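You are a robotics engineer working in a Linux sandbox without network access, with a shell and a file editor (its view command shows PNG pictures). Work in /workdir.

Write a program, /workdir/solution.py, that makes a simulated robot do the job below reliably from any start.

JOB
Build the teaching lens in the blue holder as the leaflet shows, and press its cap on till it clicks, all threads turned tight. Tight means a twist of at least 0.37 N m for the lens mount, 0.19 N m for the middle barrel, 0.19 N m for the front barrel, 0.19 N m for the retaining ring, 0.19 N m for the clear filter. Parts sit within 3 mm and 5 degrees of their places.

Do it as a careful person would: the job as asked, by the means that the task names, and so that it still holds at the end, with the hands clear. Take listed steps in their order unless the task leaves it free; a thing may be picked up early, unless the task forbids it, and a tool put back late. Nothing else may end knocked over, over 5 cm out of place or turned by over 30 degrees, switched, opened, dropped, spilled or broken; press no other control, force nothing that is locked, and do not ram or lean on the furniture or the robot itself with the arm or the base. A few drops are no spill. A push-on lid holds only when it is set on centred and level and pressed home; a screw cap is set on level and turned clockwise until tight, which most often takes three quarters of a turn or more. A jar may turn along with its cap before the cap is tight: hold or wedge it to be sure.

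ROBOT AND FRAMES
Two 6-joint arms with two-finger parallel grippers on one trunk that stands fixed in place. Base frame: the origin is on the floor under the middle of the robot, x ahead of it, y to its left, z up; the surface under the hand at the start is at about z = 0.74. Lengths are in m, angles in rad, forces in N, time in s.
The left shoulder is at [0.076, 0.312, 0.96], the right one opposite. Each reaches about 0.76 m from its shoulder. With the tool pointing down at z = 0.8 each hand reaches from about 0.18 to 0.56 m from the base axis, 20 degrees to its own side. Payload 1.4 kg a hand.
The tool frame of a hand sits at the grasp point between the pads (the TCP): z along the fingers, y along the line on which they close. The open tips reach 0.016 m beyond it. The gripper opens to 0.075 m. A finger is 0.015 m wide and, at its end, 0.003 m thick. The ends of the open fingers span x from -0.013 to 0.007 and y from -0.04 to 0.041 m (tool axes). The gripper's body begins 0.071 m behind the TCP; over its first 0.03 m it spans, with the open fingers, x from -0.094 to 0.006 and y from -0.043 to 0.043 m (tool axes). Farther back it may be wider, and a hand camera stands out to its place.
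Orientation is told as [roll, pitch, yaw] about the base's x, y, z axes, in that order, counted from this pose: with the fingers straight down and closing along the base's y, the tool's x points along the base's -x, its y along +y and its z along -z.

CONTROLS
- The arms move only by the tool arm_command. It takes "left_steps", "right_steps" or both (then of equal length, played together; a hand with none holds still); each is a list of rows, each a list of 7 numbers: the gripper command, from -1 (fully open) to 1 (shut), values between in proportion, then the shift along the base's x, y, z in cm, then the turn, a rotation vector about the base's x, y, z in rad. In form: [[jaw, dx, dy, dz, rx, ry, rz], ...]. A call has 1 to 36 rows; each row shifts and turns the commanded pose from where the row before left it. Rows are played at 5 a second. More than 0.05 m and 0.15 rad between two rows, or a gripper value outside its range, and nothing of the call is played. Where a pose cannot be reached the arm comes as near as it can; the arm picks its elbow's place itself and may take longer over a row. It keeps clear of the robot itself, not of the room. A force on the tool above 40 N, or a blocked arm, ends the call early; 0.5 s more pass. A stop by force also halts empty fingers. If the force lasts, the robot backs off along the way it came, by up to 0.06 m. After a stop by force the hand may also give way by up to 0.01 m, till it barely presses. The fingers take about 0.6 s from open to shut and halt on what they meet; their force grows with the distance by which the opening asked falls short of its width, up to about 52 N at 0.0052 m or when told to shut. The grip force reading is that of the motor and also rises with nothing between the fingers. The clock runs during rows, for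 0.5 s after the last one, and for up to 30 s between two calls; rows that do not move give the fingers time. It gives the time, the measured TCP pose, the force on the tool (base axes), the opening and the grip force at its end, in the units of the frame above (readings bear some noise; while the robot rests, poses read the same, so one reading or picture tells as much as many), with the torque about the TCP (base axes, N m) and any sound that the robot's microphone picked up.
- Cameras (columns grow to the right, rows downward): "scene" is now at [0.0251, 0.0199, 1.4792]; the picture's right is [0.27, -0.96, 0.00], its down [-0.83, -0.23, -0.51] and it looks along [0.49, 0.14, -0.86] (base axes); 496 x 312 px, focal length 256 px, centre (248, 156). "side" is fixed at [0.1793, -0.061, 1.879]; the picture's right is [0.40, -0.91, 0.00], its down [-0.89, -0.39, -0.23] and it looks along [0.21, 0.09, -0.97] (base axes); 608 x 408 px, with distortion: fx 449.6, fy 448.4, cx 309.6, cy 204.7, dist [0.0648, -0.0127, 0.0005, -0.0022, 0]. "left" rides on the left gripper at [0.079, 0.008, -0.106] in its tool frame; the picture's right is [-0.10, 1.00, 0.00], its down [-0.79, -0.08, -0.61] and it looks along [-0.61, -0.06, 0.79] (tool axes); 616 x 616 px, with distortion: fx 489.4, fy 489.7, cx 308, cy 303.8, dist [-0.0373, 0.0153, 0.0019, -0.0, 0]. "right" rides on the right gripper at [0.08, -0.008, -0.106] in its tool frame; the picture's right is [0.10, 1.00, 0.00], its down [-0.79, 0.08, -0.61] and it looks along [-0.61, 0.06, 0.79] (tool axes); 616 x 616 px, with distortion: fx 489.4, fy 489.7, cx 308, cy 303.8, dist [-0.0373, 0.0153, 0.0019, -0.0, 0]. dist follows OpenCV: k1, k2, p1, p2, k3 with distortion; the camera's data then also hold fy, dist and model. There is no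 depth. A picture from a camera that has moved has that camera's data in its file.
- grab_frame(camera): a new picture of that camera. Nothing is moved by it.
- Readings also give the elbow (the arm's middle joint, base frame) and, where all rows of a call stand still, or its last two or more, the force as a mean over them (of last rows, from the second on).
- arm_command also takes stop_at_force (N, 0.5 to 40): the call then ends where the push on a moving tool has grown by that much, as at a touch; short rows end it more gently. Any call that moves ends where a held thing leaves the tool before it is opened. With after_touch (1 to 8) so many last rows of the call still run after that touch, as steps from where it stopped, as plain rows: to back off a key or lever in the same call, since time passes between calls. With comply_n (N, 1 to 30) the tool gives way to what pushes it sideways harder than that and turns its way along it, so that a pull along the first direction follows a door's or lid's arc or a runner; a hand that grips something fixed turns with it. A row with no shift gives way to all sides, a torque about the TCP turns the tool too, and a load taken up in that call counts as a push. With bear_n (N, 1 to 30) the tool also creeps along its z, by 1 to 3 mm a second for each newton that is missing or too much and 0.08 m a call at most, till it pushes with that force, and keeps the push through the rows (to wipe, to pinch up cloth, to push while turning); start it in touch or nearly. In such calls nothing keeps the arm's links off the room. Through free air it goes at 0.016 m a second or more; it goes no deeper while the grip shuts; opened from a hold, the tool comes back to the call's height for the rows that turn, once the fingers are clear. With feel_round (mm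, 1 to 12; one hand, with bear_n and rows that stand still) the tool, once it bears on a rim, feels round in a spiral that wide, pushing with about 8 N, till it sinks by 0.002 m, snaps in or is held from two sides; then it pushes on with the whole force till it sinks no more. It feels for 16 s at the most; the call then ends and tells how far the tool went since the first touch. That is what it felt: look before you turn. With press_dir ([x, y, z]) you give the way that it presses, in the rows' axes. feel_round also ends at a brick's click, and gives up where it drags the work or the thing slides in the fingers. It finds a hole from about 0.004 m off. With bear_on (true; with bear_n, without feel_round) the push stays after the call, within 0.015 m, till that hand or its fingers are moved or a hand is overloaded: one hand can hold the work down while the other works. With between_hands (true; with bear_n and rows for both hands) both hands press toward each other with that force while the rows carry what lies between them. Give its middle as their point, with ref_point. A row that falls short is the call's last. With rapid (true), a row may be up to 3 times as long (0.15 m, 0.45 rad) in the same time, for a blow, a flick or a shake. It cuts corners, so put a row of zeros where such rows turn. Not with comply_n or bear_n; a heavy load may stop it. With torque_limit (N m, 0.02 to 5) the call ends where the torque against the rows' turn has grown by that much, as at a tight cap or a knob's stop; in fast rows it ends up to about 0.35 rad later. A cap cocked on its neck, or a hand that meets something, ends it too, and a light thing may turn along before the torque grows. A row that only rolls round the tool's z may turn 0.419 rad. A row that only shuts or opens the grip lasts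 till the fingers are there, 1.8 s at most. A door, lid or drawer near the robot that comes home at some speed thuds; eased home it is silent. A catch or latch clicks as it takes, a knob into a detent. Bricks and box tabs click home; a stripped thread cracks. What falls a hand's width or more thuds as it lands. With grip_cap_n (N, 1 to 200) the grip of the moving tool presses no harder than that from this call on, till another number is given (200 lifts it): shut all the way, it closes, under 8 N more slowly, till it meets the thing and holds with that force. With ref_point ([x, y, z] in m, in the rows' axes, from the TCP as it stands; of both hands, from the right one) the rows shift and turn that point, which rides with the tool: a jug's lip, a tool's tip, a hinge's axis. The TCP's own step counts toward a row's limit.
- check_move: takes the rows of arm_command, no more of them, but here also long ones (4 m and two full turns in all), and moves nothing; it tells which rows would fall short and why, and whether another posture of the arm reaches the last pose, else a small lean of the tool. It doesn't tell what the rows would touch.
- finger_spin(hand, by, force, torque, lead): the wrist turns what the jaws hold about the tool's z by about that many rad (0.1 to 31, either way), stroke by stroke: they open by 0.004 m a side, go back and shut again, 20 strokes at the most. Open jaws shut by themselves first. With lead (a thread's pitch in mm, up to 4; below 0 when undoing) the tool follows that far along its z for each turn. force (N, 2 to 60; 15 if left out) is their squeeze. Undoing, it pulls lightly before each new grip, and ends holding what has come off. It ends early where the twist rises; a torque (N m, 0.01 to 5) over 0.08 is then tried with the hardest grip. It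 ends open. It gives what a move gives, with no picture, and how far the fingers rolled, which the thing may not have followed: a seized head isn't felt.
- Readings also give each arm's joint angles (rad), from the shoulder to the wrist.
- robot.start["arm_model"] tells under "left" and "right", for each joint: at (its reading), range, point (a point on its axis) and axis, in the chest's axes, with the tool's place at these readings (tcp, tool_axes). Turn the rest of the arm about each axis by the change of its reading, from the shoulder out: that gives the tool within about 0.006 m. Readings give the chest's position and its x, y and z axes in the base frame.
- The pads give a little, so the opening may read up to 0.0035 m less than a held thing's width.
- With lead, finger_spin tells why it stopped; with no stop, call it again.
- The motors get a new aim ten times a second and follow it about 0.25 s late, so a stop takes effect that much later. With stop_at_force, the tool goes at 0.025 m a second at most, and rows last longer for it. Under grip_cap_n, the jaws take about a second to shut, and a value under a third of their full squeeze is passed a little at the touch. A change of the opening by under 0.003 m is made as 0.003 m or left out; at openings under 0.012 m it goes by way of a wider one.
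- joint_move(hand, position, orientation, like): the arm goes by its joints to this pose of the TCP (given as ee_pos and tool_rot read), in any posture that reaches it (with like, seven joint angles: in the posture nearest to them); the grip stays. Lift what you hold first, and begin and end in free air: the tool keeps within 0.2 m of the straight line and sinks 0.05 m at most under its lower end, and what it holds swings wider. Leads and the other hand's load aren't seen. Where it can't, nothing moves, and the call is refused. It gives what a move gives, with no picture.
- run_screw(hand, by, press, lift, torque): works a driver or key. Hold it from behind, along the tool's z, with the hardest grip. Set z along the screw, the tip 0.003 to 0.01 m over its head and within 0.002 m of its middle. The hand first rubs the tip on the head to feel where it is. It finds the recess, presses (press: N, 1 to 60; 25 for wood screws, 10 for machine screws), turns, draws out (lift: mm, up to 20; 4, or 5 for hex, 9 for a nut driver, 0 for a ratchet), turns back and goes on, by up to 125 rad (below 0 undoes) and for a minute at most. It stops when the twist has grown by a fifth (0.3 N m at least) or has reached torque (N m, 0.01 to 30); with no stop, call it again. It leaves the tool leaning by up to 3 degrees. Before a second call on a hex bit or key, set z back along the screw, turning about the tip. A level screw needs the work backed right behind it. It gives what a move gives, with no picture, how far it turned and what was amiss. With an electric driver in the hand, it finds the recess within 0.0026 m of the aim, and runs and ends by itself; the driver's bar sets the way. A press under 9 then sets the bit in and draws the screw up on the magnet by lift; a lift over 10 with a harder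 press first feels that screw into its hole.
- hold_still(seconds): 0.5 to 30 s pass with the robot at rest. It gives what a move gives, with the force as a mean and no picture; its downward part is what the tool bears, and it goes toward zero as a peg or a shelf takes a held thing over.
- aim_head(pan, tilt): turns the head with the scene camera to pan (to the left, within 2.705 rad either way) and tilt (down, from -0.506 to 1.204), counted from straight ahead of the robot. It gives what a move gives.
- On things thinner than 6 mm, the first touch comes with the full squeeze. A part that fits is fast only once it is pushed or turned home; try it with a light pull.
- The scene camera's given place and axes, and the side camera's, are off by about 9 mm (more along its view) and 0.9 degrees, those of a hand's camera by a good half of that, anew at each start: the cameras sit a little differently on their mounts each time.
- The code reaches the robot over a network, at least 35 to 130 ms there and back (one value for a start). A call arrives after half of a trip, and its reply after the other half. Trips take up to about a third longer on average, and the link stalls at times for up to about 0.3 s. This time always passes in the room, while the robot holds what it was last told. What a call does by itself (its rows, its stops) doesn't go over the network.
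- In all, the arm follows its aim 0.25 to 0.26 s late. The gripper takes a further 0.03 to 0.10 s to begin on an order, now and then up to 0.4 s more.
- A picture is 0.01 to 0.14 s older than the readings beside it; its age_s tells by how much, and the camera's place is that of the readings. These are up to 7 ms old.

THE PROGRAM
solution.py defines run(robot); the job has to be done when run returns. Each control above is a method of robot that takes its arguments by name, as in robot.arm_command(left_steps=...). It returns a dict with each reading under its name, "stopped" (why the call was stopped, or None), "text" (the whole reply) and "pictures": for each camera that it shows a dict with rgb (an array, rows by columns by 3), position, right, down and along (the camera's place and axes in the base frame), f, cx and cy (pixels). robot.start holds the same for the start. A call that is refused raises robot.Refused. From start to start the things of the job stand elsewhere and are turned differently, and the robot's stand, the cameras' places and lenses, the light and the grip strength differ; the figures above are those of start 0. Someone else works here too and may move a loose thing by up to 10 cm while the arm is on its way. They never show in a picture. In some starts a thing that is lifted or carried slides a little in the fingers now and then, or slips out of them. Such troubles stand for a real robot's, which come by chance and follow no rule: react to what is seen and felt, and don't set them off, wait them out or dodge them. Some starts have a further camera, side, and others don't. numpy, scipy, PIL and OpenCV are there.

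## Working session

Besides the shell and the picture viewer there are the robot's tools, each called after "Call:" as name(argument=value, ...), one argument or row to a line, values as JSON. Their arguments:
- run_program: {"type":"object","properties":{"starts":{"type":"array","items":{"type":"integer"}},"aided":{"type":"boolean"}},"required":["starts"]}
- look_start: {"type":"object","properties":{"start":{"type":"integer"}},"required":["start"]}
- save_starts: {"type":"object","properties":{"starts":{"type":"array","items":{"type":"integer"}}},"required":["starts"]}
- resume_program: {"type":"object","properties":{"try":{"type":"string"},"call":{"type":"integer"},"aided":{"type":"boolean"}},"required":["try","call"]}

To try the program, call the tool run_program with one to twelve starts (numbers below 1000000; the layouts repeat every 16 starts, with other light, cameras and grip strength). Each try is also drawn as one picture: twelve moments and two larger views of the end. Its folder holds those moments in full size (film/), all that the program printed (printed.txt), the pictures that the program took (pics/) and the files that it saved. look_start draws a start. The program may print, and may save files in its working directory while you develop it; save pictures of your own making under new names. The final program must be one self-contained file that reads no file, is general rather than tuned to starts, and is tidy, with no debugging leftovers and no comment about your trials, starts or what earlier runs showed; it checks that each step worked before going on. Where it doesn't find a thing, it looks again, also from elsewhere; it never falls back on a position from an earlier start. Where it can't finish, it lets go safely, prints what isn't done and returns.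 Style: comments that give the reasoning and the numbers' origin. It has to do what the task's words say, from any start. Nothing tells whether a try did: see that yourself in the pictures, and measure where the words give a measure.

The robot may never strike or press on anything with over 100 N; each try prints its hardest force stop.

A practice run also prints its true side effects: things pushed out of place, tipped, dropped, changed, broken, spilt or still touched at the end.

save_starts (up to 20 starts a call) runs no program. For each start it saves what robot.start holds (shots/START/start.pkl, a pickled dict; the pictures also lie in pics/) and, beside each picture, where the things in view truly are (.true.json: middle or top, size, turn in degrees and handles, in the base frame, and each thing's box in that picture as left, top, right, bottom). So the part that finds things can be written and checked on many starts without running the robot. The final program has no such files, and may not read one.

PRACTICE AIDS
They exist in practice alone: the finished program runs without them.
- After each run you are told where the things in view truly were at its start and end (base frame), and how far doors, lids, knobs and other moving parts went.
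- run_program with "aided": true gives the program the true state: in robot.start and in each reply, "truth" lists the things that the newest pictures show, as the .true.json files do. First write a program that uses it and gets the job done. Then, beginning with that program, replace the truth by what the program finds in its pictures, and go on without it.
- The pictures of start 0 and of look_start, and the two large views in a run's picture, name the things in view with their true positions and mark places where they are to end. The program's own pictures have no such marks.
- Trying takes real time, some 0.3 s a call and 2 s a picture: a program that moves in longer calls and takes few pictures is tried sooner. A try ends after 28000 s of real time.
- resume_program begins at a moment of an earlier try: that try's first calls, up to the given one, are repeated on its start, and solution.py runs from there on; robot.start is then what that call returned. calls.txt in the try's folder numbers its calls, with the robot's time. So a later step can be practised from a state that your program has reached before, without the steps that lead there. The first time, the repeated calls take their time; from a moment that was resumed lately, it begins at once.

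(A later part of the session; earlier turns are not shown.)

```bash
cd /workdir; cat src/a_geometry.py src/b_kit.py
```

```text
import math

import cv2
import numpy as np
from scipy.optimize import linear_sum_assignment
from scipy.spatial.transform import Rotation

MM = 1e-3
TABLE = 0.74
UP = np.array([0.0, 0.0, 1.0])
SIDES = {"left": 1, "right": -1}

# ----------------------------------------------------------------------------------------------
# Geometry and kinematics
# ----------------------------------------------------------------------------------------------

DOWN = np.diag([-1.0, 1.0, -1.0])  # the tool's axes at roll = pitch = yaw = 0


def norm(v):
    return float(np.linalg.norm(v))


def skew(v):
    return np.array([[0, -v[2], v[1]], [v[2], 0, -v[0]], [-v[1], v[0], 0]], float)


def rot(v):
    """Rotation matrix of a rotation vector."""
    return cv2.Rodrigues(np.array(v, float))[0]


def rotvec(R):
    return Rotation.from_matrix(R).as_rotvec()


def turn(angle):
    return rot(UP * angle)


def heading(yaw):
    return np.array([math.cos(yaw), math.sin(yaw), 0.0])


def aim(yaw, tilt):
    """Tool axes with level jaws and the fingers leaning by tilt from the vertical toward yaw."""
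    return turn(yaw) @ rot([0, -tilt, 0]) @ DOWN


def yaw_of(R):
    return math.atan2(-R[0, 1], R[1, 1])


def between(a, b):
    """Rotation vector that takes the unit vector a to b."""
    w = np.cross(a, b)
    return w * math.atan2(norm(w), a @ b) / max(norm(w), 1e-12)


def frame_of(axis):
    """Some right-handed frame whose z is the given axis."""
    x = np.cross([0, 1.0, 0] if abs(axis[1]) < 0.9 else [1.0, 0, 0], axis)
    x /= norm(x)
    return np.column_stack([x, np.cross(axis, x), axis])


# The figures of robot.start["arm_model"], brought to the posture with the upper arm upright and
# the tool straight down. The two arms are mirror images, 0.3 m to either side.
HOME_ANGLES = np.array([0, 0, math.pi / 2, math.pi / 2, math.pi / 2, 0])
HOME_POINTS = np.array([[0.06, 0, 0.96], [0.08, 0, 0.96], [0.08, 0, 1.224],
                        [0.325, 0, 1.284], [0.325, 0, 1.21], [0.325, 0, 1.1747]])
HOME_TCP = np.array([0.281, 0, 1.0437])
JOINT_RANGE = np.array([[-2.583, 3.019], [-1.536, 2.059], [0.035, 3.054],
                        [-1.536, 1.536], [0.035, 3.107], [-2.059, 2.059]])
# Rough link masses (joint that carries it, kg, place); only the pattern of the sag matters.
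LINK_MASSES = [(1, 1.0, (0.08, 0, 1.1)), (2, 0.9, (0.2, 0, 1.27)),
               (3, 0.4, (0.34, 0, 1.24)), (5, 0.9, (0.325, 0, 1.14))]


def shoulder(side):
    return HOME_POINTS[0] + [0, 0.3 * SIDES[side], 0]


def bearing(side, p):
    """Direction in which the place p lies, seen from that arm's first joint."""
    s = shoulder(side)
    return math.atan2(p[1] - s[1], p[0] - s[0])


class Chain:
    """Forward kinematics: the tool's pose p, R and the joints' points, axes and gravity loads."""

    def __init__(self, side, q):
        s = SIDES[side]
        self.shift = np.array([0, 0.3 * s, 0])
        axes = np.array([[0, 0, -s], [0, 1, 0], [0, 1, 0], [0, 1, 0], [s, 0, 0], [0, 0, s]], float)
        R, t = np.eye(3), np.zeros(3)
        self.points, self.axes, self.links = np.zeros((6, 3)), np.zeros((6, 3)), []
        for i in range(6):
            point = HOME_POINTS[i] + self.shift
            self.points[i], self.axes[i] = R @ point + t, R @ axes[i]
            step = rot(axes[i] * (q[i] - HOME_ANGLES[i]))
            R, t = R @ step, t + R @ (point - step @ point)
            self.links.append((R, t))
        self.p, self.R = R @ (HOME_TCP + self.shift) + t, R @ DOWN

    def jacobian(self, point):
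        return np.vstack([np.cross(self.axes, point - self.points).T, self.axes.T])

    def loads(self):
        torque = np.zeros(6)
        for link, mass, place in LINK_MASSES:
            R, t = self.links[link]
            arm, axes = R @ (place + self.shift) + t - self.points, self.axes
            lever = axes[:, 1] * arm[:, 0] - axes[:, 0] * arm[:, 1]
            torque[:link + 1] += 9.81 * mass * lever[:link + 1]
        return torque


def inverse(side, p, R):
    """Joint angles (elbow up) for a tool pose, or None. The last two axes meet in the wrist point,
    and the three middle joints are parallel, so this has a closed form."""
    s = SIDES[side]
    wrist = p + R @ np.array([-0.044, 0, -0.1663]) - shoulder(side)
    azimuth = math.atan2(wrist[1], wrist[0])
    M = turn(-azimuth) @ R @ DOWN
    pitch = math.atan2(M[0, 2], M[2, 2])
    x = math.hypot(wrist[0], wrist[1]) - 0.02 + 0.074 * math.sin(pitch)
    z = wrist[2] + 0.074 * math.cos(pitch)
    upper, fore = 0.264, math.hypot(0.245, 0.06)
    cosine = (x * x + z * z - upper ** 2 - fore ** 2) / (2 * upper * fore)
    if abs(cosine) > 1:
        return None
    bend = math.acos(cosine)
    lift = math.atan2(x, z) - math.atan2(fore * math.sin(bend), upper + fore * cosine)
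    elbow = bend - math.atan2(0.245, 0.06) + math.pi / 2
    return np.array([-s * azimuth, lift, elbow, pitch - lift - elbow + math.pi,
                     math.pi / 2 - s * math.asin(np.clip(M[1, 2], -1, 1)),
                     s * math.atan2(M[1, 0], M[1, 1])])


def in_range(q, elbow=0.5):
    """The elbow is straight at 0.24 rad; near that, small tool steps need large joint steps."""
    return (q is not None and q[2] > elbow and np.all(q > JOINT_RANGE[:, 0] + 0.04)
            and np.all(q < JOINT_RANGE[:, 1] - 0.04))


# ----------------------------------------------------------------------------------------------
# The kit
# ----------------------------------------------------------------------------------------------

class Shape:
    """A turned part, in mm above its foot. rings: solid rings (inner r, outer r, z0, z1), which
    hide what lies behind them. edges: what shows as a line in a picture, circles (r, z) and the
    outlines of cylinders (r, z0, z1)."""

    def __init__(self, rings, edges):
        self.rings, self.edges = np.array(rings, float), list(edges)
        self.radius, self.height = self.rings[:, 1].max() * MM, self.rings[:, 3].max() * MM

    def carrying(self, other, z):
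        """This shape with another one standing on its axis at the height z."""
        z /= MM
        raised = [(e[0], *(h + z for h in e[1:])) for e in other.edges]
        return Shape(np.vstack([self.rings, other.rings + [0, 0, z, z]]), self.edges + raised)


class Part:
    def __init__(self, name, shape, fit, seat, entry, wall, tip, torque=0.0):
        self.name, self.shape, self.fit, self.torque = name, shape, fit, torque
        self.seat, self.entry, self.wall, self.tip = seat * MM, entry * MM, wall * MM, tip * MM


HOLDER = Part("holder", Shape(
    [(-1, 43.8, 0, 13.9), (20.4, 43.8, 13.9, 19.1), (20.4, 40.9, 19.1, 22), (20.4, 28.2, 22, 24)],
    [(43.8, -1.4), (43.8, 19.1), (40.9, 22), (28.25, 23.9), (20.45, 23.9), (19.6, 13.9),
     (28.25, 22), (43.8, 3.5, 18)]), None, 0, 0, 0, 0)

KIT = [
    Part("lens mount", Shape(
        [(13, 20, 0, 6), (13, 27, 6, 10), (15.2, 23, 10, 27), (15.2, 20.3, 27, 34), (13, 16, 10, 20)],
        [(15.2, 32.9), (19.35, 33.9), (22.95, 26.9), (22.95, 10), (26.95, 10), (26.95, 6), (13, 20),
         (22.95, 11, 26), (20.45, 28, 32)]), "thread", 18, 24, 23, 13, 0.37),
    Part("small lens cell", Shape(
        [(12.8, 14.8, 0, 24), (-1, 13, 0, 21)],
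        [(14.8, 23.5), (12.8, 24), (14.8, 0.3), (14.8, 1.3, 23)]), "loose", 38, 52, 14.8, 15),
    Part("aperture ring", Shape(
        [(23.3, 28, 0, 17.5)],
        [(27.85, 17.4), (23.25, 17.4), (28, 0.3), (23.25, 1), (27.85, 1.3, 16.4)]),
        "loose", 28, 45, 28, 4),
    Part("middle barrel", Shape(
        [(20.8, 28, 0, 8.5), (20.8, 24.3, 8.5, 12.5), (12.9, 24.3, 12.5, 29.8), (18.2, 24.3, 29.8, 33.4),
         (18.2, 22.2, 33.4, 40)],
        [(18.15, 39.3), (21.35, 40.3), (24.3, 33.4), (24.3, 8.6), (28, 8.6), (28.1, 1.1), (12.9, 29.8),
         (12.9, 12.5), (24.2, 9.6, 32.4), (22.2, 34.4, 38.3)]), "thread", 45, 52, 24.3, 17, 0.19),
    Part("iris unit", Shape(
        [(14.2, 17.9, 0, 18), (-1, 15, 0, 12)],
        [(17.9, 18), (14.15, 18.2), (17.8, 0.7), (17.8, 1.4, 17.2)]), "loose", 75, 85, 17.8, 11),
    Part("flat lens cell", Shape(
        [(15.3, 17.7, 3, 15), (-1, 15.5, 0, 12)],
        [(17.15, 15.2), (15.25, 15.2), (17.85, 3.1), (17.85, 3.3, 14.2)]), "loose", 90, 93, 17.8, 4.5),
    Part("focus ring", Shape(
        [(24.9, 28.3, 0, 24)],
        [(28.4, 24.1), (24.9, 24.1), (27.9, 0.1), (25.1, 0.6), (28.9, 6, 23)]), "loose", 53, 78, 28.9, 8),
    Part("front barrel", Shape(
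        [(23, 28.8, 0, 17), (15.9, 28.8, 17, 32), (21.3, 28.8, 32, 38), (21.3, 25.9, 38, 43.8)],
        [(21.3, 42.8), (24.95, 43.8), (28.85, 37.9), (28.85, 0.1), (15.9, 31.9), (15.9, 17), (25.95, 38.1),
         (21.3, 31.9), (28.85, 1.1, 36)]), "thread", 78, 85, 28.8, 20, 0.19),
    Part("large lens cell", Shape(
        [(18.8, 20.8, 0, 20), (-1, 19, 0, 17)],
        [(20.8, 19.5), (18.85, 19.9), (20.8, 0.3), (20.8, 1.1, 19)]), "loose", 110, 122, 20.8, 12.5),
    Part("retaining ring", Shape(
        [(26.5, 28.8, 0, 22), (18.9, 26.5, 9, 17)],
        [(28.75, 21.9), (26.5, 21.9), (28.75, 0), (18.85, 16.9), (19.35, 9), (28.85, 15.9), (28.85, 14.1),
         (28.75, 1, 21)]), "thread", 116, 122, 28.8, 6, 0.19),
    Part("clear filter", Shape(
        [(24.9, 27.7, 2.5, 10), (23.1, 26, 0, 3.9)],
        [(27.6, 10.4), (24.85, 9.9), (27.45, 2.2), (23.1, 3.9), (27.8, 3.5, 9.4)]),
        "thread", 135, 138, 27.8, 3.5, 0.19),
    Part("front cap", Shape(
        [(-1, 28.2, 3.5, 11.5), (-1, 24.5, 0, 3.5)],
        [(28, 11), (28.15, 3.1), (28.45, 4.1, 10)]), "snap", 142, 145, 28.4, 4.5),
]
THINGS = [HOLDER] + KIT
```

```bash
cd /workdir; cat src/c_vision.py
```

```text
# ----------------------------------------------------------------------------------------------
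# Finding a known shape in a picture
# ----------------------------------------------------------------------------------------------

class View:
    """One picture with its lens. Points are in the camera's frame (right, down, along)."""

    def __init__(self, picture):
        self.rgb = picture["rgb"]
        self.rows, self.columns = self.rgb.shape[:2]
        self.f = np.array([picture["f"], picture.get("fy", picture["f"])], float)
        self.centre = np.array([picture["cx"], picture["cy"]], float)
        self.dist = np.array(picture.get("dist", np.zeros(5)), float)
        u, _, v = np.linalg.svd(np.column_stack([picture["right"], picture["down"], picture["along"]]))
        self.given = np.array(picture["position"], float), u @ v
        self.smooth = cv2.GaussianBlur(self.rgb.astype(np.float32), (0, 0), 0.6)
        self.blocked = np.zeros((self.rows, self.columns), np.uint8)
        # Edge direction as a doubled-angle vector of length 0..1, so that faint and strong edges of
        # either polarity count alike. The square root evens out the grain; 0.07 is its slope.
        root = cv2.GaussianBlur(np.sqrt(self.smooth + 4), (0, 0), 0.8)
        gx, gy = cv2.Sobel(root, cv2.CV_32F, 1, 0) / 8, cv2.Sobel(root, cv2.CV_32F, 0, 1) / 8
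        xx, xy, yy = (gx * gx).mean(2), (gx * gy).mean(2), (gy * gy).mean(2)
        self.directions = np.dstack([xx - yy, 2 * xy]) / (xx + yy + 0.07 ** 2)[..., None]

    def project(self, X):
        x, y = X[..., 0] / X[..., 2], X[..., 1] / X[..., 2]
        k1, k2, p1, p2, k3 = self.dist
        r = np.minimum(x * x + y * y, 2.0)
        gain = 1 + r * (k1 + r * (k2 + r * k3))
        return np.stack([x * gain + 2 * p1 * x * y + p2 * (r + 2 * x * x),
                         y * gain + 2 * p2 * x * y + p1 * (r + 2 * y * y)], -1) * self.f + self.centre

    def rays(self, pixels):
        K = np.array([[self.f[0], 0, self.centre[0]], [0, self.f[1], self.centre[1]], [0, 0, 1]])
        flat = cv2.undistortPoints(np.array(pixels, float).reshape(-1, 1, 2), K, self.dist).reshape(-1, 2)
        return np.column_stack([flat, np.ones(len(flat))])

    def trace(self, X, tangents):
        """Pixels and unit normals of edge points, and which of them the picture shows."""
        pixels = self.project(X)
        t = self.project(X + 1e-4 * tangents) - pixels
        normals = np.column_stack([t[:, 1], -t[:, 0]]) / (np.linalg.norm(t, axis=1)[:, None] + 1e-12)
        return pixels, normals, self.shows(pixels) & (X[:, 2] > 0.02)

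    def shows(self, pixels):
        ok = np.all((pixels > 4) & (pixels < [self.columns - 5, self.rows - 5]), axis=1)
        column, row = pixels[ok].round().astype(int).T
        ok[ok] = self.blocked[row, column] == 0
        return ok

    def block(self, X, grow):
        """Marks the convex hull of these points, and grow pixels around it, as hidden."""
        X = X[X[:, 2] > 0.01]
        if len(X) > 2:
            hull = cv2.convexHull(self.project(X).clip(-5000, 5000).round().astype(np.int32))
            cv2.fillConvexPoly(self.blocked, hull, 1)
            cv2.polylines(self.blocked, [hull], True, 1, 2 * grow + 1)

    def best_shift(self, pixels, normals, reach):
        """The shift, within reach pixels, at which the edge directions agree best, and its score."""
        field = cv2.copyMakeBorder(self.directions, reach, reach, reach, reach, cv2.BORDER_CONSTANT)
        size = 2 * reach + 1
        score = np.zeros((size, size), np.float32)
        for (column, row), (nx, ny) in zip(pixels.round().astype(int), normals):
            window = field[row:row + size, column:column + size]
            score += (nx * nx - ny * ny) * window[..., 0] + 2 * nx * ny * window[..., 1]
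        row, column = np.unravel_index(score.argmax(), score.shape)
        return score[row, column] / len(pixels), np.array([column - reach, row - reach], float)

    def nearest_edges(self, pixels, normals, reach):
        """For each point, the way along its normal to the nearest edge and that edge's clarity 0..1."""
        steps = np.arange(-reach - 1, reach + 1.01, 0.5)
        line = pixels[:, None] + normals[:, None] * steps[None, :, None]
        along = np.column_stack([-normals[:, 1], normals[:, 0]])[:, None]
        profile = sum(cv2.remap(self.smooth, (line + along * k).astype(np.float32), None, cv2.INTER_CUBIC,
                                borderMode=cv2.BORDER_REPLICATE) for k in (-1.2, 0, 1.2)) / 3
        slope = np.sqrt(((profile[:, 2:] - profile[:, :-2]) ** 2).mean(2))
        contrast = slope[:, 1:-1] ** 2 / (4 * (profile[:, 2:-2].mean(2).clip(0) + 4))
        peak = (slope[:, 1:-1] >= slope[:, :-2]) & (slope[:, 1:-1] > slope[:, 2:])
        clarity = peak * contrast / (contrast + 0.15 ** 2)
        steps = steps[2:-2]
        j = (clarity * np.exp(-0.5 * (steps / (0.6 * reach)) ** 2)).argmax(1)
        i = np.arange(len(j))
        a, b, c = slope[i, j], slope[i, j + 1], slope[i, j + 2]
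        return steps[j] + 0.5 * np.clip(0.5 * (a - c) / np.minimum(a - 2 * b + c, -1e-6), -0.5, 0.5), clarity[i, j]

    def pixels_per_metre(self, X, normals):
        """How far an edge moves along its normal as its point X moves."""
        g = normals * self.f / X[:, 2:]
        return np.column_stack([g, -(g * X[:, :2]).sum(1) / X[:, 2]])


def hidden_by(rings, X, eye):
    """Which points X a shape's rings hide from the eye (all in the shape's frame). The rings are
    shrunk by half a millimetre, or they would hide their own chamfered edges."""
    d = eye - X
    dz = np.where(abs(d[:, 2]) < 1e-9, 1e-9, d[:, 2])
    a, b, c = (d[:, :2] ** 2).sum(1) + 1e-12, (d[:, :2] * X[:, :2]).sum(1), (X[:, :2] ** 2).sum(1)
    hidden = np.zeros(len(X), bool)
    for inner, outer, z0, z1 in (rings + [0.5, -0.5, 0.5, -0.5]) * MM:
        ta, tb = (z0 - X[:, 2]) / dz, (z1 - X[:, 2]) / dz
        t0, t1 = np.maximum(np.minimum(ta, tb), 0), np.minimum(np.maximum(ta, tb), 1)
        near, first, last = ((a * t + 2 * b) * t + c for t in (np.clip(-b / a, t0, t1), t0, t1))
        hidden |= (t1 > t0) & (near < outer ** 2) & (np.maximum(first, last) > max(inner, 0) ** 2)
    return hidden


def edge_points(shape, view, foot, axis, gap=3.0):
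    """Points about gap pixels apart on the edges that face the camera, with pixels and normals, the
    edges' numbers, and the share of such points that is in the picture and not blocked."""
    F = frame_of(axis)
    eye = -F.T @ foot
    density = view.f[0] / norm(foot + axis * shape.height / 2) / gap
    azimuth, distance = math.atan2(eye[1], eye[0]), math.hypot(eye[0], eye[1])
    rows = []
    for number, edge in enumerate(shape.edges):
        r, z = edge[0] * MM, edge[1] * MM
        if len(edge) == 2:
            n = max(12, int(2 * math.pi * r * density))
            t = azimuth + (np.arange(n) + 0.5) * 2 * math.pi / n
            rows.append(np.column_stack([r * np.cos(t), r * np.sin(t), np.full(n, z),
                                         -np.sin(t), np.cos(t), np.zeros(n), np.full(n, number)]))
        elif distance > 1.3 * r:
            length = edge[2] * MM - z
            n = max(1, int(length * density * distance / norm(eye)))
            for t in azimuth + np.array([-1, 1]) * math.acos(r / distance):
                rows.append([[r * math.cos(t), r * math.sin(t), z + length * (k + 0.5) / n, 0, 0, 1, number]
                             for k in range(n)])
    rows = np.vstack(rows)
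    rows = rows[~hidden_by(shape.rings, rows[:, :3], eye)]
    X = rows[:, :3] @ F.T + foot
    pixels, normals, ok = view.trace(X, rows[:, 3:6] @ F.T)
    return X[ok], pixels[ok], normals[ok], rows[ok, 6].astype(int), ok.mean() if len(ok) else 0.0


class Fit:
    """A shape's pose in the camera's frame. information: the inverse covariance of the foot's place
    and of the axis's lean (about the x and y of frame_of). score: 0..1, how much edge was found."""

    def __init__(self, foot, axis, information, score):
        self.foot, self.axis, self.information, self.score = foot, axis, information, score


def refine(shape, view, foot, axis, lean=0.03):
    """Draws a pose that is a few pixels off onto the edges (robust Gauss-Newton)."""
    first_foot, first_axis = foot, axis
    prior = np.array([1 / 0.01 ** 2] * 3 + [1 / lean ** 2] * 2)
    for reach in (5, 4, 3, 3, 2, 2, 2):
        X, pixels, normals, _, _ = edge_points(shape, view, foot, axis)
        if len(X) < 15:
            return None
        way, clarity = view.nearest_edges(pixels, normals, reach)
        g, F = view.pixels_per_metre(X, normals), frame_of(axis)[:, :2]
        J = np.column_stack([g, np.cross(X - foot, g) @ F])
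        back, step = np.r_[first_foot - foot, F.T @ np.cross(axis, first_axis)], np.zeros(5)
        for _ in range(4):
            weight = 0.5 * clarity / (1 + ((way - J @ step) / (0.3 * reach)) ** 2) ** 2
            information = (J.T * weight) @ J
            step = np.linalg.solve(information + np.diag(prior), J.T @ (weight * way) + prior * back)
        foot, axis = foot + step[:3], rot(F @ step[3:]) @ axis
    return Fit(foot, axis, information, float(np.mean(clarity * np.exp(-0.5 * ((way - J @ step) / 0.7) ** 2))))


def find(shape, view, foot, axis, reach, depth, lean=0.03):
    """Looks for a shape within reach pixels and a share depth of its distance from a guessed pose."""
    guesses, middle = [], foot + axis * shape.height / 2
    # One step in distance moves the outline by about a pixel and a half.
    count = int(min(4, depth * shape.radius * view.f[0] / norm(middle) / 1.5 + 0.5))
    for scale in 1 + depth * np.arange(-count, count + 1) / max(count, 1):
        X, pixels, normals, _, _ = edge_points(shape, view, middle * scale - middle + foot, axis, 5)
        if len(X) >= 10:
            score, shift = view.best_shift(pixels, normals, reach)
            ray = view.rays(view.project(middle) + shift)[0]
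            swing = rot(between(middle / norm(middle), ray / norm(ray)))
            guesses.append((score, swing @ (middle * scale - middle + foot), swing @ axis))
    guesses.sort(key=lambda guess: -guess[0])
    fits = [refine(shape, view, foot, axis, lean) for _, foot, axis in guesses[:3]]
    return max(filter(None, fits), key=lambda fit: fit.score, default=None)


def hull_points(shape, foot, axis):
    t = np.linspace(0, 2 * math.pi, 24, endpoint=False)
    circles = [np.column_stack([r * np.cos(t), r * np.sin(t), np.full(24, z)])
               for _, r, z0, z1 in shape.rings * MM for z in (z0, z1)]
    return np.vstack(circles) @ frame_of(axis).T + foot


# The hand cameras' nominal mounts in the tool frame, and a finger's outline (mm; y from its pad) as
# those cameras show it.
MOUNT = {side: (np.array([0.0796, 0.0078 * s, -0.1063]), Rotation.from_matrix(
    np.array([[-0.0976 * s, 0.9952, 0], [-0.7868, -0.077 * s, -0.6124], [-0.6095, -0.06 * s, 0.7906]]).T
).as_matrix()) for side, s in SIDES.items()}
FINGER = np.array([[7.55, 19.97, -47.0], [6.73, 6.86, -13.48], [6.03, 2.42, 14.89],
                   [4.76, 0, 15.16], [-7.93, 0, 14.57], [-34.57, 0, -24.0]]) * MM
FINGER_EDGES = [(0, 1, 14), (1, 2, 8), (2, 3, 2), (3, 4, 5), (4, 5, 22)]  # corners, points on the edge
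FINGER_HULLS = [np.array(hull) * MM for hull in (
    [(6, 2.5, 15), (5, 0, 15.2), (-8, 0, 14.6), (-8, 2.5, 14.6), (6.7, 7, -13.5), (6.7, 0, -13.5), (-27.5, 0, -13.5)],
    [(6.7, 7, -13.5), (6.7, 0, -13.5), (-27.5, 0, -13.5), (8, 26, -60), (8, 0, -60), (-60, 0, -60)])]
WIDE_OPEN = 0.075
MOUNT_SPREAD = np.array([0.005] * 3 + [0.006] * 3)  # m, rad: "a good half" of 9 mm and 0.9 degrees


def mount_with(side, error):
    place, axes = MOUNT[side]
    return place + error[:3], rot(error[3:]) @ axes


def measure_mount(side, views):
    """The camera's true place on its gripper, from the outline of the open fingers. Returns the
    mount's error and its covariance."""
    points, tangents = [], []
    for mirror in ([1, 1, 1], [1, -1, 1]):
        for a, b, n in FINGER_EDGES:
            t = np.linspace(0.1, 0.9, n)[:, None]
            points.append((FINGER[a] * (1 - t) + FINGER[b] * t + [0, WIDE_OPEN / 2, 0]) * mirror)
            tangents.append(np.tile((FINGER[b] - FINGER[a]) / norm(FINGER[b] - FINGER[a]) * mirror, (n, 1)))
    points, tangents = np.vstack(points), np.vstack(tangents)

    def outline(view, error):
        place, axes = mount_with(side, error)
        X = (points - place) @ axes
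        pixels, normals, ok = view.trace(X, tangents @ axes)
        g = view.pixels_per_metre(X, normals) @ axes.T
        return pixels[ok], normals[ok], -np.column_stack([g, np.cross(points - place, g)])[ok]

    axes, guesses = MOUNT[side][1], []
    for view in views:
        view.blocked[:] = 0
        for depth in np.arange(-0.02, 0.021, 0.005):
            error = np.r_[axes[:, 2] * depth, 0, 0, 0]
            score, shift = view.best_shift(*outline(view, error)[:2], 60)
            error[:3] -= axes[:, :2] @ (shift / view.f) * 0.135  # the fingers' distance
            guesses.append((score, error))
    error = max(guesses, key=lambda guess: guess[0])[1]
    for reach in (8, 6, 4, 3, 2, 2, 2):
        found = []
        for view in views:
            pixels, normals, J = outline(view, error)
            found.append((J, *view.nearest_edges(pixels, normals, reach)))
        J, way, clarity = (np.concatenate(column) for column in zip(*found))
        step = np.zeros(6)
        for _ in range(4):
            weight = clarity / (1 + ((way - J @ step) / (0.4 * reach)) ** 2) ** 2 / len(views)
            information = (J.T * weight) @ J
            step = np.linalg.solve(information + np.diag(MOUNT_SPREAD ** -2),
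                                   J.T @ (weight * way) - error / MOUNT_SPREAD ** 2)
        error = error + step
    # Neighbouring edge points share their errors, so only a fifth of the information is counted.
    return error, np.linalg.inv(0.2 * information + np.diag(MOUNT_SPREAD ** -2))


def block_gripper(view, mount, opening):
    place, axes = mount
    for mirror in ([1, 1, 1], [1, -1, 1]):
        for hull in FINGER_HULLS:
            view.block(((hull + [0, opening / 2, 0]) * mirror - place) @ axes, 5)
    rail = np.array([[x, y, z] for y in (-0.08, 0.08) for x, z in ((0.008, -0.054), (0.008, -0.13))])
    view.block((rail - place) @ axes, 5)
```

```bash
cd /workdir; cat src/d_rig.py src/e_hand.py
```

```text
# ----------------------------------------------------------------------------------------------
# Calibration: where the hands and the things truly are
# ----------------------------------------------------------------------------------------------

class Rig:
    """The motors' readings are degrees off, so one Kalman filter learns both arms' errors together
    with the places of the things on the table, from every picture of a hand camera. Per arm: joint
    zeros, camera mount, shift and turn of the arm's foot, sag of the four loaded joints, and a small
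    slack (play, whatever else is left) that holds only near the posture of the last picture."""

    ZEROS, MOUNT, FOOT, SAG, SLACK = (np.arange(a, b) for a, b in ((0, 6), (6, 12), (12, 18), (18, 22), (22, 28)))
    SLACK_SPREAD = np.array([0.0006, 0.0009, 0.0006, 0.002, 0.002, 0.002])

    def __init__(self):
        spread = np.r_[[0.045] * 6, MOUNT_SPREAD, 0.015, 0.008, 0.008, [0.012] * 3,
                       0.0015, 0.0015, 0.005, 0.005, self.SLACK_SPREAD]
        mean = np.zeros(28)
        mean[self.SAG] = 0.0014, 0, 0.007, 0.006  # rad per N m
        self.x = np.r_[mean, mean, np.zeros(2 * len(THINGS))]
        self.C = np.diag(np.r_[spread, spread, np.ones(2 * len(THINGS))] ** 2)
        self.first = {"left": 0, "right": 28}
        self.last_posture = {side: np.zeros(6) for side in SIDES}

    def slots(self, thing):
        return 56 + 2 * THINGS.index(thing) + np.arange(2)

    def place(self, thing):
        return np.r_[self.x[self.slots(thing)], TABLE]

    def reset(self, slots, mean, covariance):
        self.x[slots] = mean
        self.C[slots, :] = self.C[:, slots] = 0
        self.C[np.ix_(slots, slots)] = covariance

    def put(self, thing, place, spread):
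        self.reset(self.slots(thing), place[:2], np.eye(2) * spread ** 2)

    def mount(self, side):
        return mount_with(side, self.x[self.first[side] + self.MOUNT])

    def slack_share(self, side, q):
        return math.exp(-norm(q - self.last_posture[side]) / 0.6)

    def chain(self, side, q):
        """The arm's chain at the motor angles q, its loads, and the tool's true pose."""
        x = self.x[self.first[side]:]
        loads = Chain(side, q).loads()[1:5]
        chain = Chain(side, q + x[self.ZEROS] + np.r_[0, x[self.SAG] * loads, 0])
        foot, slack = x[self.FOOT], x[self.SLACK] * self.slack_share(side, q)
        lean, origin = rot(foot[3:]), shoulder(side)
        return chain, loads, origin + lean @ (chain.p - origin) + foot[:3] + slack[:3], rot(slack[3:]) @ lean @ chain.R

    def tool(self, side, q):
        return self.chain(side, q)[2:]

    def motors_for(self, side, p, R):
        """The motor angles that bring the tool truly to p, R; None where it can't get there."""
        x, origin = self.x[self.first[side]:], shoulder(side)
        foot, q, sag, slack = x[self.FOOT], None, np.zeros(6), np.zeros(6)
        lean = rot(foot[3:])
        for _ in range(2):
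            if q is not None:
                slack = x[self.SLACK] * self.slack_share(side, q)
            q = inverse(side, origin + lean.T @ (p - slack[:3] - foot[:3] - origin), lean.T @ rot(-slack[3:]) @ R)
            if q is None:
                return None
            q = q - x[self.ZEROS]
            sag[1:5] = x[self.SAG] * Chain(side, q - sag).loads()[1:5]
            q = q - sag
        return q

    def new_posture(self, side, q):
        """Before a picture: the slack is forgotten as far as the arm has moved. Any move at all may
        take up the gears' play anew."""
        keep = self.slack_share(side, q) * (0.8 if norm(q - self.last_posture[side]) > 0.001 else 1)
        slots = self.first[side] + self.SLACK
        self.x[slots] *= keep
        self.C[slots, :] *= keep
        self.C[:, slots] *= keep
        self.C[slots, slots] += (1 - keep ** 2) * self.SLACK_SPREAD ** 2
        self.last_posture[side] = q

    def camera(self, side, q):
        """The camera's true pose, and how it (shift, turn) depends on the filter's state."""
        chain, loads, p, R = self.chain(side, q)
        place, axes = self.mount(side)
        eye, first = p + R @ place, self.first[side]
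        joints = chain.jacobian(chain.p + chain.R @ place)
        J = np.zeros((6, len(self.x)))
        J[:, first + self.ZEROS] = joints
        J[:, first + self.SAG] = joints[:, 1:5] * loads
        J[:, first + self.MOUNT] = np.kron(np.eye(2), R)
        for slots, pivot in ((self.FOOT, shoulder(side)), (self.SLACK, p)):
            J[:, first + slots] = np.block([[np.eye(3), -skew(eye - pivot)], [np.zeros((3, 3)), np.eye(3)]])
        return eye, R @ axes, J

    def expect(self, side, q, thing):
        """Foot and axis of an upright thing in the camera's frame, and their dependence on the state."""
        eye, axes, J = self.camera(side, q)
        ray = self.place(thing) - eye
        G = np.vstack([axes.T @ (skew(ray) @ J[3:] - J[:3]), -frame_of(axes[2])[:, :2].T @ axes.T @ J[3:]])
        G[:3, self.slots(thing)] = axes.T[:, :2]
        return axes.T @ ray, axes[2], G

    def learn(self, side, q, thing, fit, height):
        """Takes in a fit whose edges lie about this high above the foot, unless it contradicts what
        is known (chi-square over 30 with five degrees of freedom)."""
        F, middle = frame_of(fit.axis)[:, :2], fit.foot + fit.axis * height
        # Besides the grain, the shapes are good to about 0.15 mm, 0.3 % in size and 0.25 degrees.
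        floor = np.diag([0.00015 ** 2] * 3 + [0.0045 ** 2] * 2)
        floor[:3, :3] += np.outer(middle, middle) * 0.003 ** 2
        lever = np.eye(5)
        lever[:3, 3:] = skew(fit.axis * height) @ F
        noise = np.linalg.inv(0.3 * fit.information + np.diag([1e2] * 3 + [1] * 2)) + lever @ floor @ lever.T
        before = self.x.copy()
        for _ in range(2):
            foot, axis, G = self.expect(side, q, thing)
            miss = np.r_[fit.foot - foot, F.T @ np.cross(axis, fit.axis)] + G @ (self.x - before)
            spread = np.linalg.inv(G @ self.C @ G.T + noise)
            gain = self.C @ G.T @ spread
            self.x = before + gain @ miss
        if miss @ spread @ miss > 30:
            self.x = before
            return False
        self.C = self.C - gain @ G @ self.C
        self.C = (self.C + self.C.T) / 2
        return True


# ----------------------------------------------------------------------------------------------
# Moving a hand
# ----------------------------------------------------------------------------------------------

STIFFNESS = np.array([85.0, 85, 85, 10, 10, 10])  # N m per rad by which a joint trails its command


class Trouble(Exception):
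    """A step did not go as it should."""


class Hand:
    """One arm, moved in true coordinates. Rows count from the last commanded pose, so that pose is
    kept track of (in the motors' terms); bias is what is added to make up for the joints' friction."""

    def __init__(self, job, side):
        self.job, self.rig, self.side = job, job.rig, side
        self.command = self.reading()
        self.bias = np.zeros(6)
        self.jaw = -1.0
        self.load = None  # the part in the fingers
        self.grasp = None  # its foot and axis in the tool's frame

    def read(self, name):
        return np.array(self.job.last[f"{self.side}_{name}"])

    def reading(self):
        return self.read("ee_pos"), Rotation.from_euler("xyz", self.read("tool_rot")).as_matrix() @ DOWN

    def joints(self):
        """The pose reading is less noisy than the joint readings, so the angles are taken from it."""
        q = inverse(self.side, *self.reading())
        return self.read("joint angles")[[0, 1, 3, 4, 5, 6]] if q is None else q

    def pose(self):
        return self.rig.tool(self.side, self.joints())

    def reaches(self, p, R, elbow=0.5):
        return in_range(self.rig.motors_for(self.side, p, R), elbow)

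    def send(self, rows, **options):
        return self.job.call("arm_command", **{f"{self.side}_steps": [[float(v) for v in row] for row in rows]},
                             **options)

    def play(self, poses, wrench=None, **options):
        """Plays these true poses, one a row. Returns why the arm stopped early, or None."""
        targets = []
        for p, R in poses:
            q = self.rig.motors_for(self.side, p, R)
            if q is None:
                raise Trouble(f"the {self.side} hand can't reach {p.round(3)}")
            chain = Chain(self.side, q)
            if wrench is not None:
                chain = Chain(self.side, q + chain.jacobian(chain.p).T @ wrench / STIFFNESS)
            targets.append((chain.p + self.bias[:3], rot(self.bias[3:]) @ chain.R))
        steps, (p0, R0) = [], self.command
        for p, R in targets:
            steps += line(p0, R0, p, R, 0.048, 0.145)
            p0, R0 = p, R
        while steps:
            batch, steps = [self.command] + steps[:36], steps[36:]
            rows = [[self.jaw, *(100 * (b[0] - a[0])), *rotvec(b[1] @ a[1].T)] for a, b in zip(batch, batch[1:])]
            reply = self.send(rows, **options)
            self.command = batch[-1]
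            why = reply["stopped"] or next((key for key in reply if "out of reach" in key), None)
            if why:
                self.command, self.bias = self.reading(), np.zeros(6)
                return why
        return None

    def go(self, p, R, step=0.035, angle=0.12, rest=0, **options):
        return self.play(line(*self.pose(), p, R, step, angle) + [(p, R)] * rest, **options)

    def settle(self, p, R, point=np.zeros(3), within=0.0004, tries=4):
        """Corrects the command until the given point of the tool rests where it should."""
        for attempt in range(tries + 1):
            now, axes = self.pose()
            miss, lean = p + R @ point - now - axes @ point, rotvec(R @ axes.T)
            if attempt == tries or (norm(miss[:2]) < within and abs(miss[2]) < 4 * within and norm(lean) < 20 * within):
                return miss
            self.bias += 0.8 * np.r_[miss - np.cross(lean, R @ point), lean]
            self.play([(p, R)] * 2)

    def set_jaws(self, opening, rows=1, **options):
        self.jaw = 1 - 2 * min(opening, WIDE_OPEN) / WIDE_OPEN
        self.send([[self.jaw, 0, 0, 0, 0, 0, 0]] * rows, **options)

    def held(self):
        """Foot and axis of the part in the fingers."""
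        p, R = self.pose()
        return p + R @ self.grasp[0], R @ self.grasp[1]

    def pose_to_hold(self, foot, yaw):
        """The tool pose that has the held part upright with its foot at this place."""
        R = aim(0, 0.4)
        R = rot(between(R @ self.grasp[1], UP)) @ R
        R = turn(yaw - yaw_of(R)) @ R
        return foot - R @ self.grasp[0], R


def line(p0, R0, p1, R1, step, angle):
    """Poses on the straight way from one pose to another, without the first."""
    w = rotvec(R1 @ R0.T)
    n = max(1, math.ceil(max(norm(p1 - p0) / step, norm(w) / angle)))
    return [(p0 + (p1 - p0) * k / n, rot(w * k / n) @ R0) for k in range(1, n + 1)]
```

```bash
cd /workdir; cat src/f_plan.py src/g_job.py
```

```text
# ----------------------------------------------------------------------------------------------
# Keeping clear of things
# ----------------------------------------------------------------------------------------------

FLOOR = TABLE + 0.044  # the top of the tallest part: hands travel above it, whatever stands there
STAND_FRONT, STAND_TOP = 0.175, 0.86  # the robot's own stand
PAD = np.array([-0.001, 0, 0.008])  # the middle of the fingers' ends: a held part's axis goes through it
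# Cross-sections of a finger in mm: z, x from, x to, thickness.
FINGER_SECTIONS = [(15, -8, 6, 3), (8, -13, 6, 4), (0, -18, 6.5, 5), (-7, -23, 6.5, 6), (-14, -28, 7, 7.5),
                   (-24, -35, 7, 11.5), (-35, -43, 7, 15.5), (-47, -60, 8, 20), (-60, -94, 8, 26), (-71, -94, 8, 26)]
FINGER_POINTS = np.array([(x, y, z) for z, x0, x1, thick in FINGER_SECTIONS for y in (0, thick)
                          for x in np.linspace(x0, x1, 2 + int((x1 - x0) / 14))]) * MM
# Balls (x, y, z, radius; mm) that cover the rails, the gripper's body, the camera and its stalk.
BODY_BALLS = np.array([(x, y, -78, 10) for x in (-88, -58, -28, 0) for y in (-36, -12, 12, 36)]
                      + [(-44, 0, z, 33) for z in (-100, -130, -160, -190)]
                      + [(x, 0, -106, 9) for x in (0, 15, 30, 45, 60)] + [(82, 0, -107, 24)]) * MM


def tip_depth(tilt):
    """How far the fingers' lowest corner lies below PAD."""
    corners = FINGER[2:5] - PAD
    return float(np.max(corners[:, 0] * math.sin(tilt) + corners[:, 2] * math.cos(tilt)))


def grip_pose(part, foot, yaw, tilt):
    R = aim(yaw, tilt)
    return foot + UP * (part.tip + tip_depth(tilt)) - R @ PAD, R


def hand_balls(side, p, R, opening, load=None):
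    """Balls (x, y, z, radius) that cover the hand, the forearm and what is held (points in the
    tool's frame)."""
    finger = FINGER_POINTS + [0, opening / 2, 0]
    points = np.vstack([finger, finger * [1, -1, 1]] + ([] if load is None else [load]))
    balls = np.vstack([np.column_stack([points, np.zeros(len(points))]), BODY_BALLS])
    balls[:, :3] = balls[:, :3] @ R.T + p
    q = inverse(side, p, R)
    if q is None:
        return balls
    chain = Chain(side, q)
    elbow, wrist, last = chain.points[2:5]
    motor = last + 0.06 * SIDES[side] * chain.axes[4]
    arm = [motor] + [wrist + (elbow - wrist) * k / 6 for k in range(7)]
    return np.vstack([balls, np.column_stack([arm, np.full(len(arm), 0.045)])])


def gap_to_posts(balls, posts):
    """The least distance to upright cylinders (x, y, radius, top); negative inside."""
    if not len(posts):
        return 1.0
    posts = np.array(posts)
    out = np.hypot(balls[:, :1] - posts[:, 0], balls[:, 1:2] - posts[:, 1]) - posts[:, 2]
    over = balls[:, 2:3] - posts[:, 3]
    distance = np.where((out > 0) & (over > 0), np.hypot(out, over), np.maximum(out, over))
    return float((distance - balls[:, 3:]).min())


def gap_to_stand(balls):
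    return float((np.maximum(balls[:, 0] - STAND_FRONT, balls[:, 2] - STAND_TOP) - balls[:, 3]).min())


def lowest(balls):
    return float((balls[:, 2] - balls[:, 3]).min())


# ----------------------------------------------------------------------------------------------
# The job
# ----------------------------------------------------------------------------------------------

PARK = {side: (np.array([0.24, 0.52 * s, 0.96]), aim(0.6 * s, 0)) for side, s in SIDES.items()}


class Job:
    def __init__(self, robot):
        self.robot, self.last = robot, robot.start
        self.rig = Rig()
        self.hands = {side: Hand(self, side) for side in SIDES}
        self.loose = []  # parts whose place on the table is known
        self.built = []
        self.stack = HOLDER.shape

    def call(self, name, **arguments):
        reply = getattr(self.robot, name)(**arguments)
        if "clock" in reply:
            self.last = reply
        return reply

    # ---- looking

    def picture(self, hand):
        """A view from the hand's camera, and the motor angles that go with it."""
        view = View(self.call("grab_frame", camera=hand.side)["pictures"][hand.side])
        (eye, axes), (place, mount) = view.given, MOUNT[hand.side]
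        R = axes @ mount.T
        q = inverse(hand.side, eye - R @ place, R)
        view.q = hand.joints() if q is None else q
        self.rig.new_posture(hand.side, view.q)
        return view

    def shape_of(self, thing):
        return self.stack if thing is HOLDER else thing.shape

    def measure_load(self, hand, view):
        place, axes = self.rig.mount(hand.side)
        view.blocked[:] = 0
        fit = find(hand.load.shape, view, axes.T @ (hand.grasp[0] - place), axes.T @ hand.grasp[1], 14, 0.03, 0.06)
        if fit is not None:
            say('  load', hand.load.name, 'score %.2f' % fit.score, 'moved', ((place + axes @ fit.foot - hand.grasp[0]) * 1e3).round(1), np.degrees(np.cross(hand.grasp[1], axes @ fit.axis)).round(1))
        if fit is None or fit.score < 0.35:
            return False
        hand.grasp = place + axes @ fit.foot, axes @ fit.axis
        return True

    def look(self, hand, view=None, limit=5):
        """Finds the known things in a picture and learns from them. Returns those seen."""
        view, rig, side = view or self.picture(hand), self.rig, hand.side
        place, axes = rig.mount(side)
        view.blocked[:] = 0
        block_gripper(view, (place, axes), float(hand.read("opening")))
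        if hand.load:
            view.block((hull_points(hand.load.shape, *hand.grasp) - place) @ axes, 4)
        eye, seen = rig.camera(side, view.q)[0], {}
        for thing in sorted([HOLDER] + self.loose, key=lambda thing: norm(rig.place(thing) - eye)):
            shape = self.shape_of(thing)
            foot, axis, G = rig.expect(side, view.q, thing)
            if foot[2] < 0.03 or norm(foot) > 0.45:
                continue
            X, _, _, _, share = edge_points(shape, view, foot, axis)
            if len(seen) < limit and len(X) > 30 and share > (0.2 if thing is HOLDER and self.built else 0.55):
                height, middle = float(np.mean((X - foot) @ axis)), X.mean(0)
                A = np.hstack([np.eye(3), -skew(middle - foot) @ frame_of(axis)[:, :2]]) @ G
                F = frame_of(middle / norm(middle))
                doubt = 3 * np.sqrt(np.diag(F.T @ A @ rig.C @ A.T @ F)) / norm(middle)
                fit = find(shape, view, foot, axis, int(np.clip(max(doubt[:2]) * view.f[0], 5, 70)), min(doubt[2], 0.1))
                if fit is not None and fit.score > 0.4 and rig.learn(side, view.q, thing, fit, height):
                    seen[thing] = fit
                    say('  seen', thing.name, 'score %.2f share %.2f' % (fit.score, share), 'miss', ((fit.foot + fit.axis * height - foot - axis * height) * 1e3).round(1), np.degrees(np.cross(axis, fit.axis)).round(1))
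                    foot, axis = fit.foot, fit.axis
                else:
                    say('  MISS', thing.name, fit and 'score %.2f share %.2f' % (fit.score, share), fit and ((fit.foot + fit.axis * height - foot - axis * height) * 1e3).round(1))
            view.block(hull_points(shape, foot, axis), 3)
        return seen

    def viewpoint(self, hand, target, yaw, tilt, distance, column=0.0):
        """The tool pose from which the target shows in the free part of the picture."""
        R = aim(yaw, tilt)
        place, axes = self.rig.mount(hand.side)
        ray = axes @ [column, -0.33, 1]
        return target - R @ (place + ray / norm(ray) * distance), R

    # ---- planning

    def posts(self, without=(), top=None):
        """What stands on the table, as upright cylinders."""
        x, y, _ = self.rig.place(HOLDER)
        posts = [(x, y, 0.044, TABLE + 0.024), (x, y, 0.03, TABLE + (top or self.stack.height))]
        posts += [(x, y + d, 0.016, TABLE + 0.009) for d in (-0.055, 0.055)]  # the holder's two tabs
        return posts + [(*self.rig.place(part)[:2], part.shape.radius, TABLE + part.shape.height)
                        for part in self.loose if part not in without]

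    def travel_gap(self, hand, p, R):
        load = hull_points(hand.load.shape, *hand.grasp)[::2] if hand.load else None
        balls = hand_balls(hand.side, p, R, 2 * hand.load.wall if hand.load else WIDE_OPEN, load)
        return min(gap_to_posts(balls, self.posts()[1:2]), gap_to_stand(balls), lowest(balls) - FLOOR + 0.006)

    def route(self, hand, start, goal):
        """Corners of a way above the parts and clear of the lens, the lowest that there is. It
        keeps 18 mm off, less only near an end that is itself nearer."""
        ends = [(p, self.travel_gap(hand, p, R) - 0.002) for p, R in (start, goal)]

        def raised(p, R, z, back):
            p = np.r_[p[:2], max(p[2], z)] - heading(bearing(hand.side, p)) * back
            for _ in range(20):
                if hand.reaches(p, R):
                    break
                p = p - heading(bearing(hand.side, p)) * 0.005
            return p, R

        def free(corners):
            for a, b in zip([start] + corners, corners):
                for p, R in line(*a, *b, 0.012, 0.1):
                    need = min([0.018] + [gap + 0.2 * norm(p - end) for end, gap in ends])
                    if self.travel_gap(hand, p, R) < need or not hand.reaches(p, R, 0.36):
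                        return False
            return True

        if free([goal]):
            return [goal]
        for back in (0, 0.08, 0.16):
            for z in np.arange(max(0.82, min(start[0][2], goal[0][2])), 1.02, 0.02):
                for first, second in {(back, back), (back, 0), (0, back)}:
                    corners = [raised(*start, z, first), raised(*goal, z, second), goal]
                    if free(corners):
                        return corners
        return None

    def travel(self, hand, p, R, rest=1):
        other = self.hands["left" if hand.side == "right" else "right"]
        if p is not PARK[hand.side][0] and norm(other.pose()[0] - PARK[other.side][0]) > 0.03:
            self.travel(other, *PARK[other.side], rest=0)
        start = hand.pose()
        corners = self.route(hand, start, (p, R))
        if corners is None:
            raise Trouble(f"no free way for the {hand.side} hand to {p.round(3)}")
        hand.bias = np.zeros(6)
        poses = []
        for a, b in zip([start] + corners, corners):
            poses += line(*a, *b, 0.03, 0.12) + [b]  # a still row, so that the corner isn't cut
        why = hand.play(poses + [(p, R)] * (rest - 1))
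        if why:
            raise Trouble(why)

    def jaw_gap(self, part):
        return min(WIDE_OPEN, 2 * part.wall + 0.013)

    def clear_height(self, side, part, p, R):
        """How far a gripping pose has to rise for the hand and the part to be above all parts."""
        return FLOOR + 0.014 - min(TABLE, lowest(hand_balls(side, p, R, WIDE_OPEN)))

    def grip_gap(self, hand, part, foot, yaw, tilt, posts):
        """The room around the open hand on its way down to a part; None if it's out of reach."""
        p, R = grip_pose(part, foot, yaw, tilt)
        rise = self.clear_height(hand.side, part, p, R)
        if not (hand.reaches(p, R, 0.55) and hand.reaches(p + UP * rise, R, 0.45)):
            return None
        balls = hand_balls(hand.side, p, R, self.jaw_gap(part))
        return min(gap_to_stand(balls) - 0.005, lowest(balls[balls[:, 3] > 0]) - TABLE,
                   *(gap_to_posts(balls + [0, 0, z, 0], posts) for z in (0, 0.015)))

    def best_grip(self, hand, part, foot, tilts, posts, room=0.003):
        """(cost, yaw, tilt) of the best way to take a part, or None. Wanted: 12 mm of room, the
        first of the tilts, and the hand in line with the arm."""
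        grips = []
        for rank, tilt in enumerate(tilts):
            for swing in sorted(np.arange(-1.5, 1.51, 0.15), key=abs):
                cost = 0.2 * abs(swing) + 0.1 * rank
                if grips and cost >= min(grips)[0]:
                    break
                yaw = bearing(hand.side, foot) + swing
                gap = self.grip_gap(hand, part, foot, yaw, tilt, posts)
                if gap is not None and gap > room:
                    grips.append((cost + 100 * max(0.0, 0.012 - gap), yaw, tilt))
        return min(grips, default=None)

    def building_tilts(self, part):
        """Tilts with which the left hand can bring this part onto the lens and turn it there."""
        hand, place = self.hands["left"], self.rig.place(HOLDER)
        top = max([HOLDER.shape.height] + [p.seat + p.shape.height for p in KIT[:KIT.index(part)]])
        swing = 0.6 if part.fit == "thread" else 0
        for tilt in np.arange(0.42, 0.7, 0.04):
            if all(hand.reaches(*grip_pose(part, place + UP * (top + 0.015), bearing("left", place) + s, tilt), 0.65)
                   for s in (-swing, swing)):
                break
        return [tilt, tilt + 0.05, tilt + 0.1]

    def free_spot(self, hand, part, tilt):
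        """A place and yaw where this hand can set the part down and the left one take it up."""
        left, posts = self.hands["left"], self.posts([part])
        spots = []
        for x in np.arange(0.28, 0.56, 0.02):
            for y in np.arange(-0.2, 0.6, 0.02):
                spot = np.array([x, y, TABLE])
                room = gap_to_posts(np.array([[x, y, TABLE, part.shape.radius]]), posts)
                far = max(norm((spot - shoulder(side))[:2]) for side in ("left", hand.side))
                if room > 0.018 and far < 0.55:
                    spots.append((norm(spot - self.rig.place(part)) * 0.5 + 2 * max(0.0, far - 0.47)
                                  + 6 * max(0.0, 0.05 - room), x, y))
        tilts = self.building_tilts(part)[:1]
        for _, x, y in sorted(spots):
            spot = np.array([x, y, TABLE])
            down = self.best_grip(hand, part, spot, [tilt], posts, 0.008)
            if down and self.best_grip(left, part, spot, tilts, posts, 0.008):
                return spot, down[1]
        return None

    # ---- taking up and setting down

    def pick(self, hand, part, yaw, tilt):
        """Takes the part up. False if it turns out not to be where it was."""
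        rig, planned = self.rig, self.rig.place(part)
        hand.jaw = 1 - 2 * self.jaw_gap(part) / WIDE_OPEN
        for distance in np.arange(0.16, 0.34, 0.01):
            p, R = self.viewpoint(hand, planned + UP * part.shape.height / 2, yaw, tilt, distance)
            if hand.reaches(p, R) and self.travel_gap(hand, p, R) > 0.016:
                break
        else:
            p, R = grip_pose(part, planned, yaw, tilt)
            p = p + UP * self.clear_height(hand.side, part, p, R)
        self.travel(hand, p, R)
        if part not in self.look(hand) or norm(rig.place(part) - planned) > 0.004:
            return False
        p, R = grip_pose(part, rig.place(part), yaw, tilt)
        above = p + UP * self.clear_height(hand.side, part, p, R)
        self.travel(hand, above, R)
        why = hand.go(p + UP * 0.004, R, step=0.012, rest=1)
        if part not in self.look(hand, limit=2) and tilt < 0.65:
            hand.go(above, R)
            return False
        p, R = grip_pose(part, rig.place(part), yaw, tilt)
        hand.play([(p, R)] * 2)
        say('  settled', hand.settle(p, R, within=0.0007, tries=3) * 1e3)
        hand.set_jaws(0)
        p, R = hand.pose()
        hand.load, hand.grasp = part, (R.T @ (rig.place(part) - p), R[2])
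        self.loose.remove(part)
        hand.bias = np.zeros(6)
        why = hand.go(np.r_[p[:2], above[2]], R, step=0.02, rest=1)
        if why:
            raise Trouble(why)
        self.measure_load(hand, self.picture(hand))
        return True

    def let_go(self, hand):
        """Opens the fingers without a load on them."""
        p, R = hand.pose()
        hand.bias = np.zeros(6)
        hand.play([(p, R)] * 2)
        hand.set_jaws(self.jaw_gap(hand.load))
        hand.load = None
        return p, R

    def set_down(self, hand, spot, yaw):
        part = hand.load
        p, R = hand.pose_to_hold(spot, yaw)
        rise = self.clear_height(hand.side, part, p, R)
        self.travel(hand, p + UP * rise, R)
        view = self.picture(hand)
        self.measure_load(hand, view)
        self.look(hand, view)
        p, R = hand.pose_to_hold(spot, yaw)
        why = hand.go(p + UP * 0.004, R, step=0.012, rest=1)
        hand.play([(p, R)] * 3, wrench=np.r_[-2.5 * UP, 0, 0, 0])
        foot = hand.held()[0]
        say('  down at', foot)
        p, R = self.let_go(hand)
        self.rig.put(part, foot, 0.002)
        self.loose.append(part)
        hand.go(p + UP * rise, R, step=0.02)

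    def fetch(self, part):
        """Gets the part into the left hand, by way of a free spot if that hand can't take it as is."""
        left = self.hands["left"]
        for _ in range(8):
            foot, posts = self.rig.place(part), self.posts([part])
            grip = self.best_grip(left, part, foot, self.building_tilts(part), posts)
            say('fetch', part.name, foot, grip)
            if grip:
                if self.pick(left, part, *grip[1:]):
                    return
                self.find_again(part)
                continue
            ways = [(self.best_grip(hand, part, foot, np.arange(0.35, 1.2, 0.08), posts), side)
                    for side, hand in self.hands.items()]
            for (_, yaw, tilt), side in sorted(way for way in ways if way[0]):
                hand = self.hands[side]
                spot = self.free_spot(hand, part, tilt)
                say('relay', side, yaw, tilt, spot)
                if spot:
                    if self.pick(hand, part, yaw, tilt):
                        self.set_down(hand, *spot)
                    else:
                        self.find_again(part)
                    break
            else:
                raise Trouble(f"no way to take the {part.name}")
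        raise Trouble(f"could not take the {part.name}")
```

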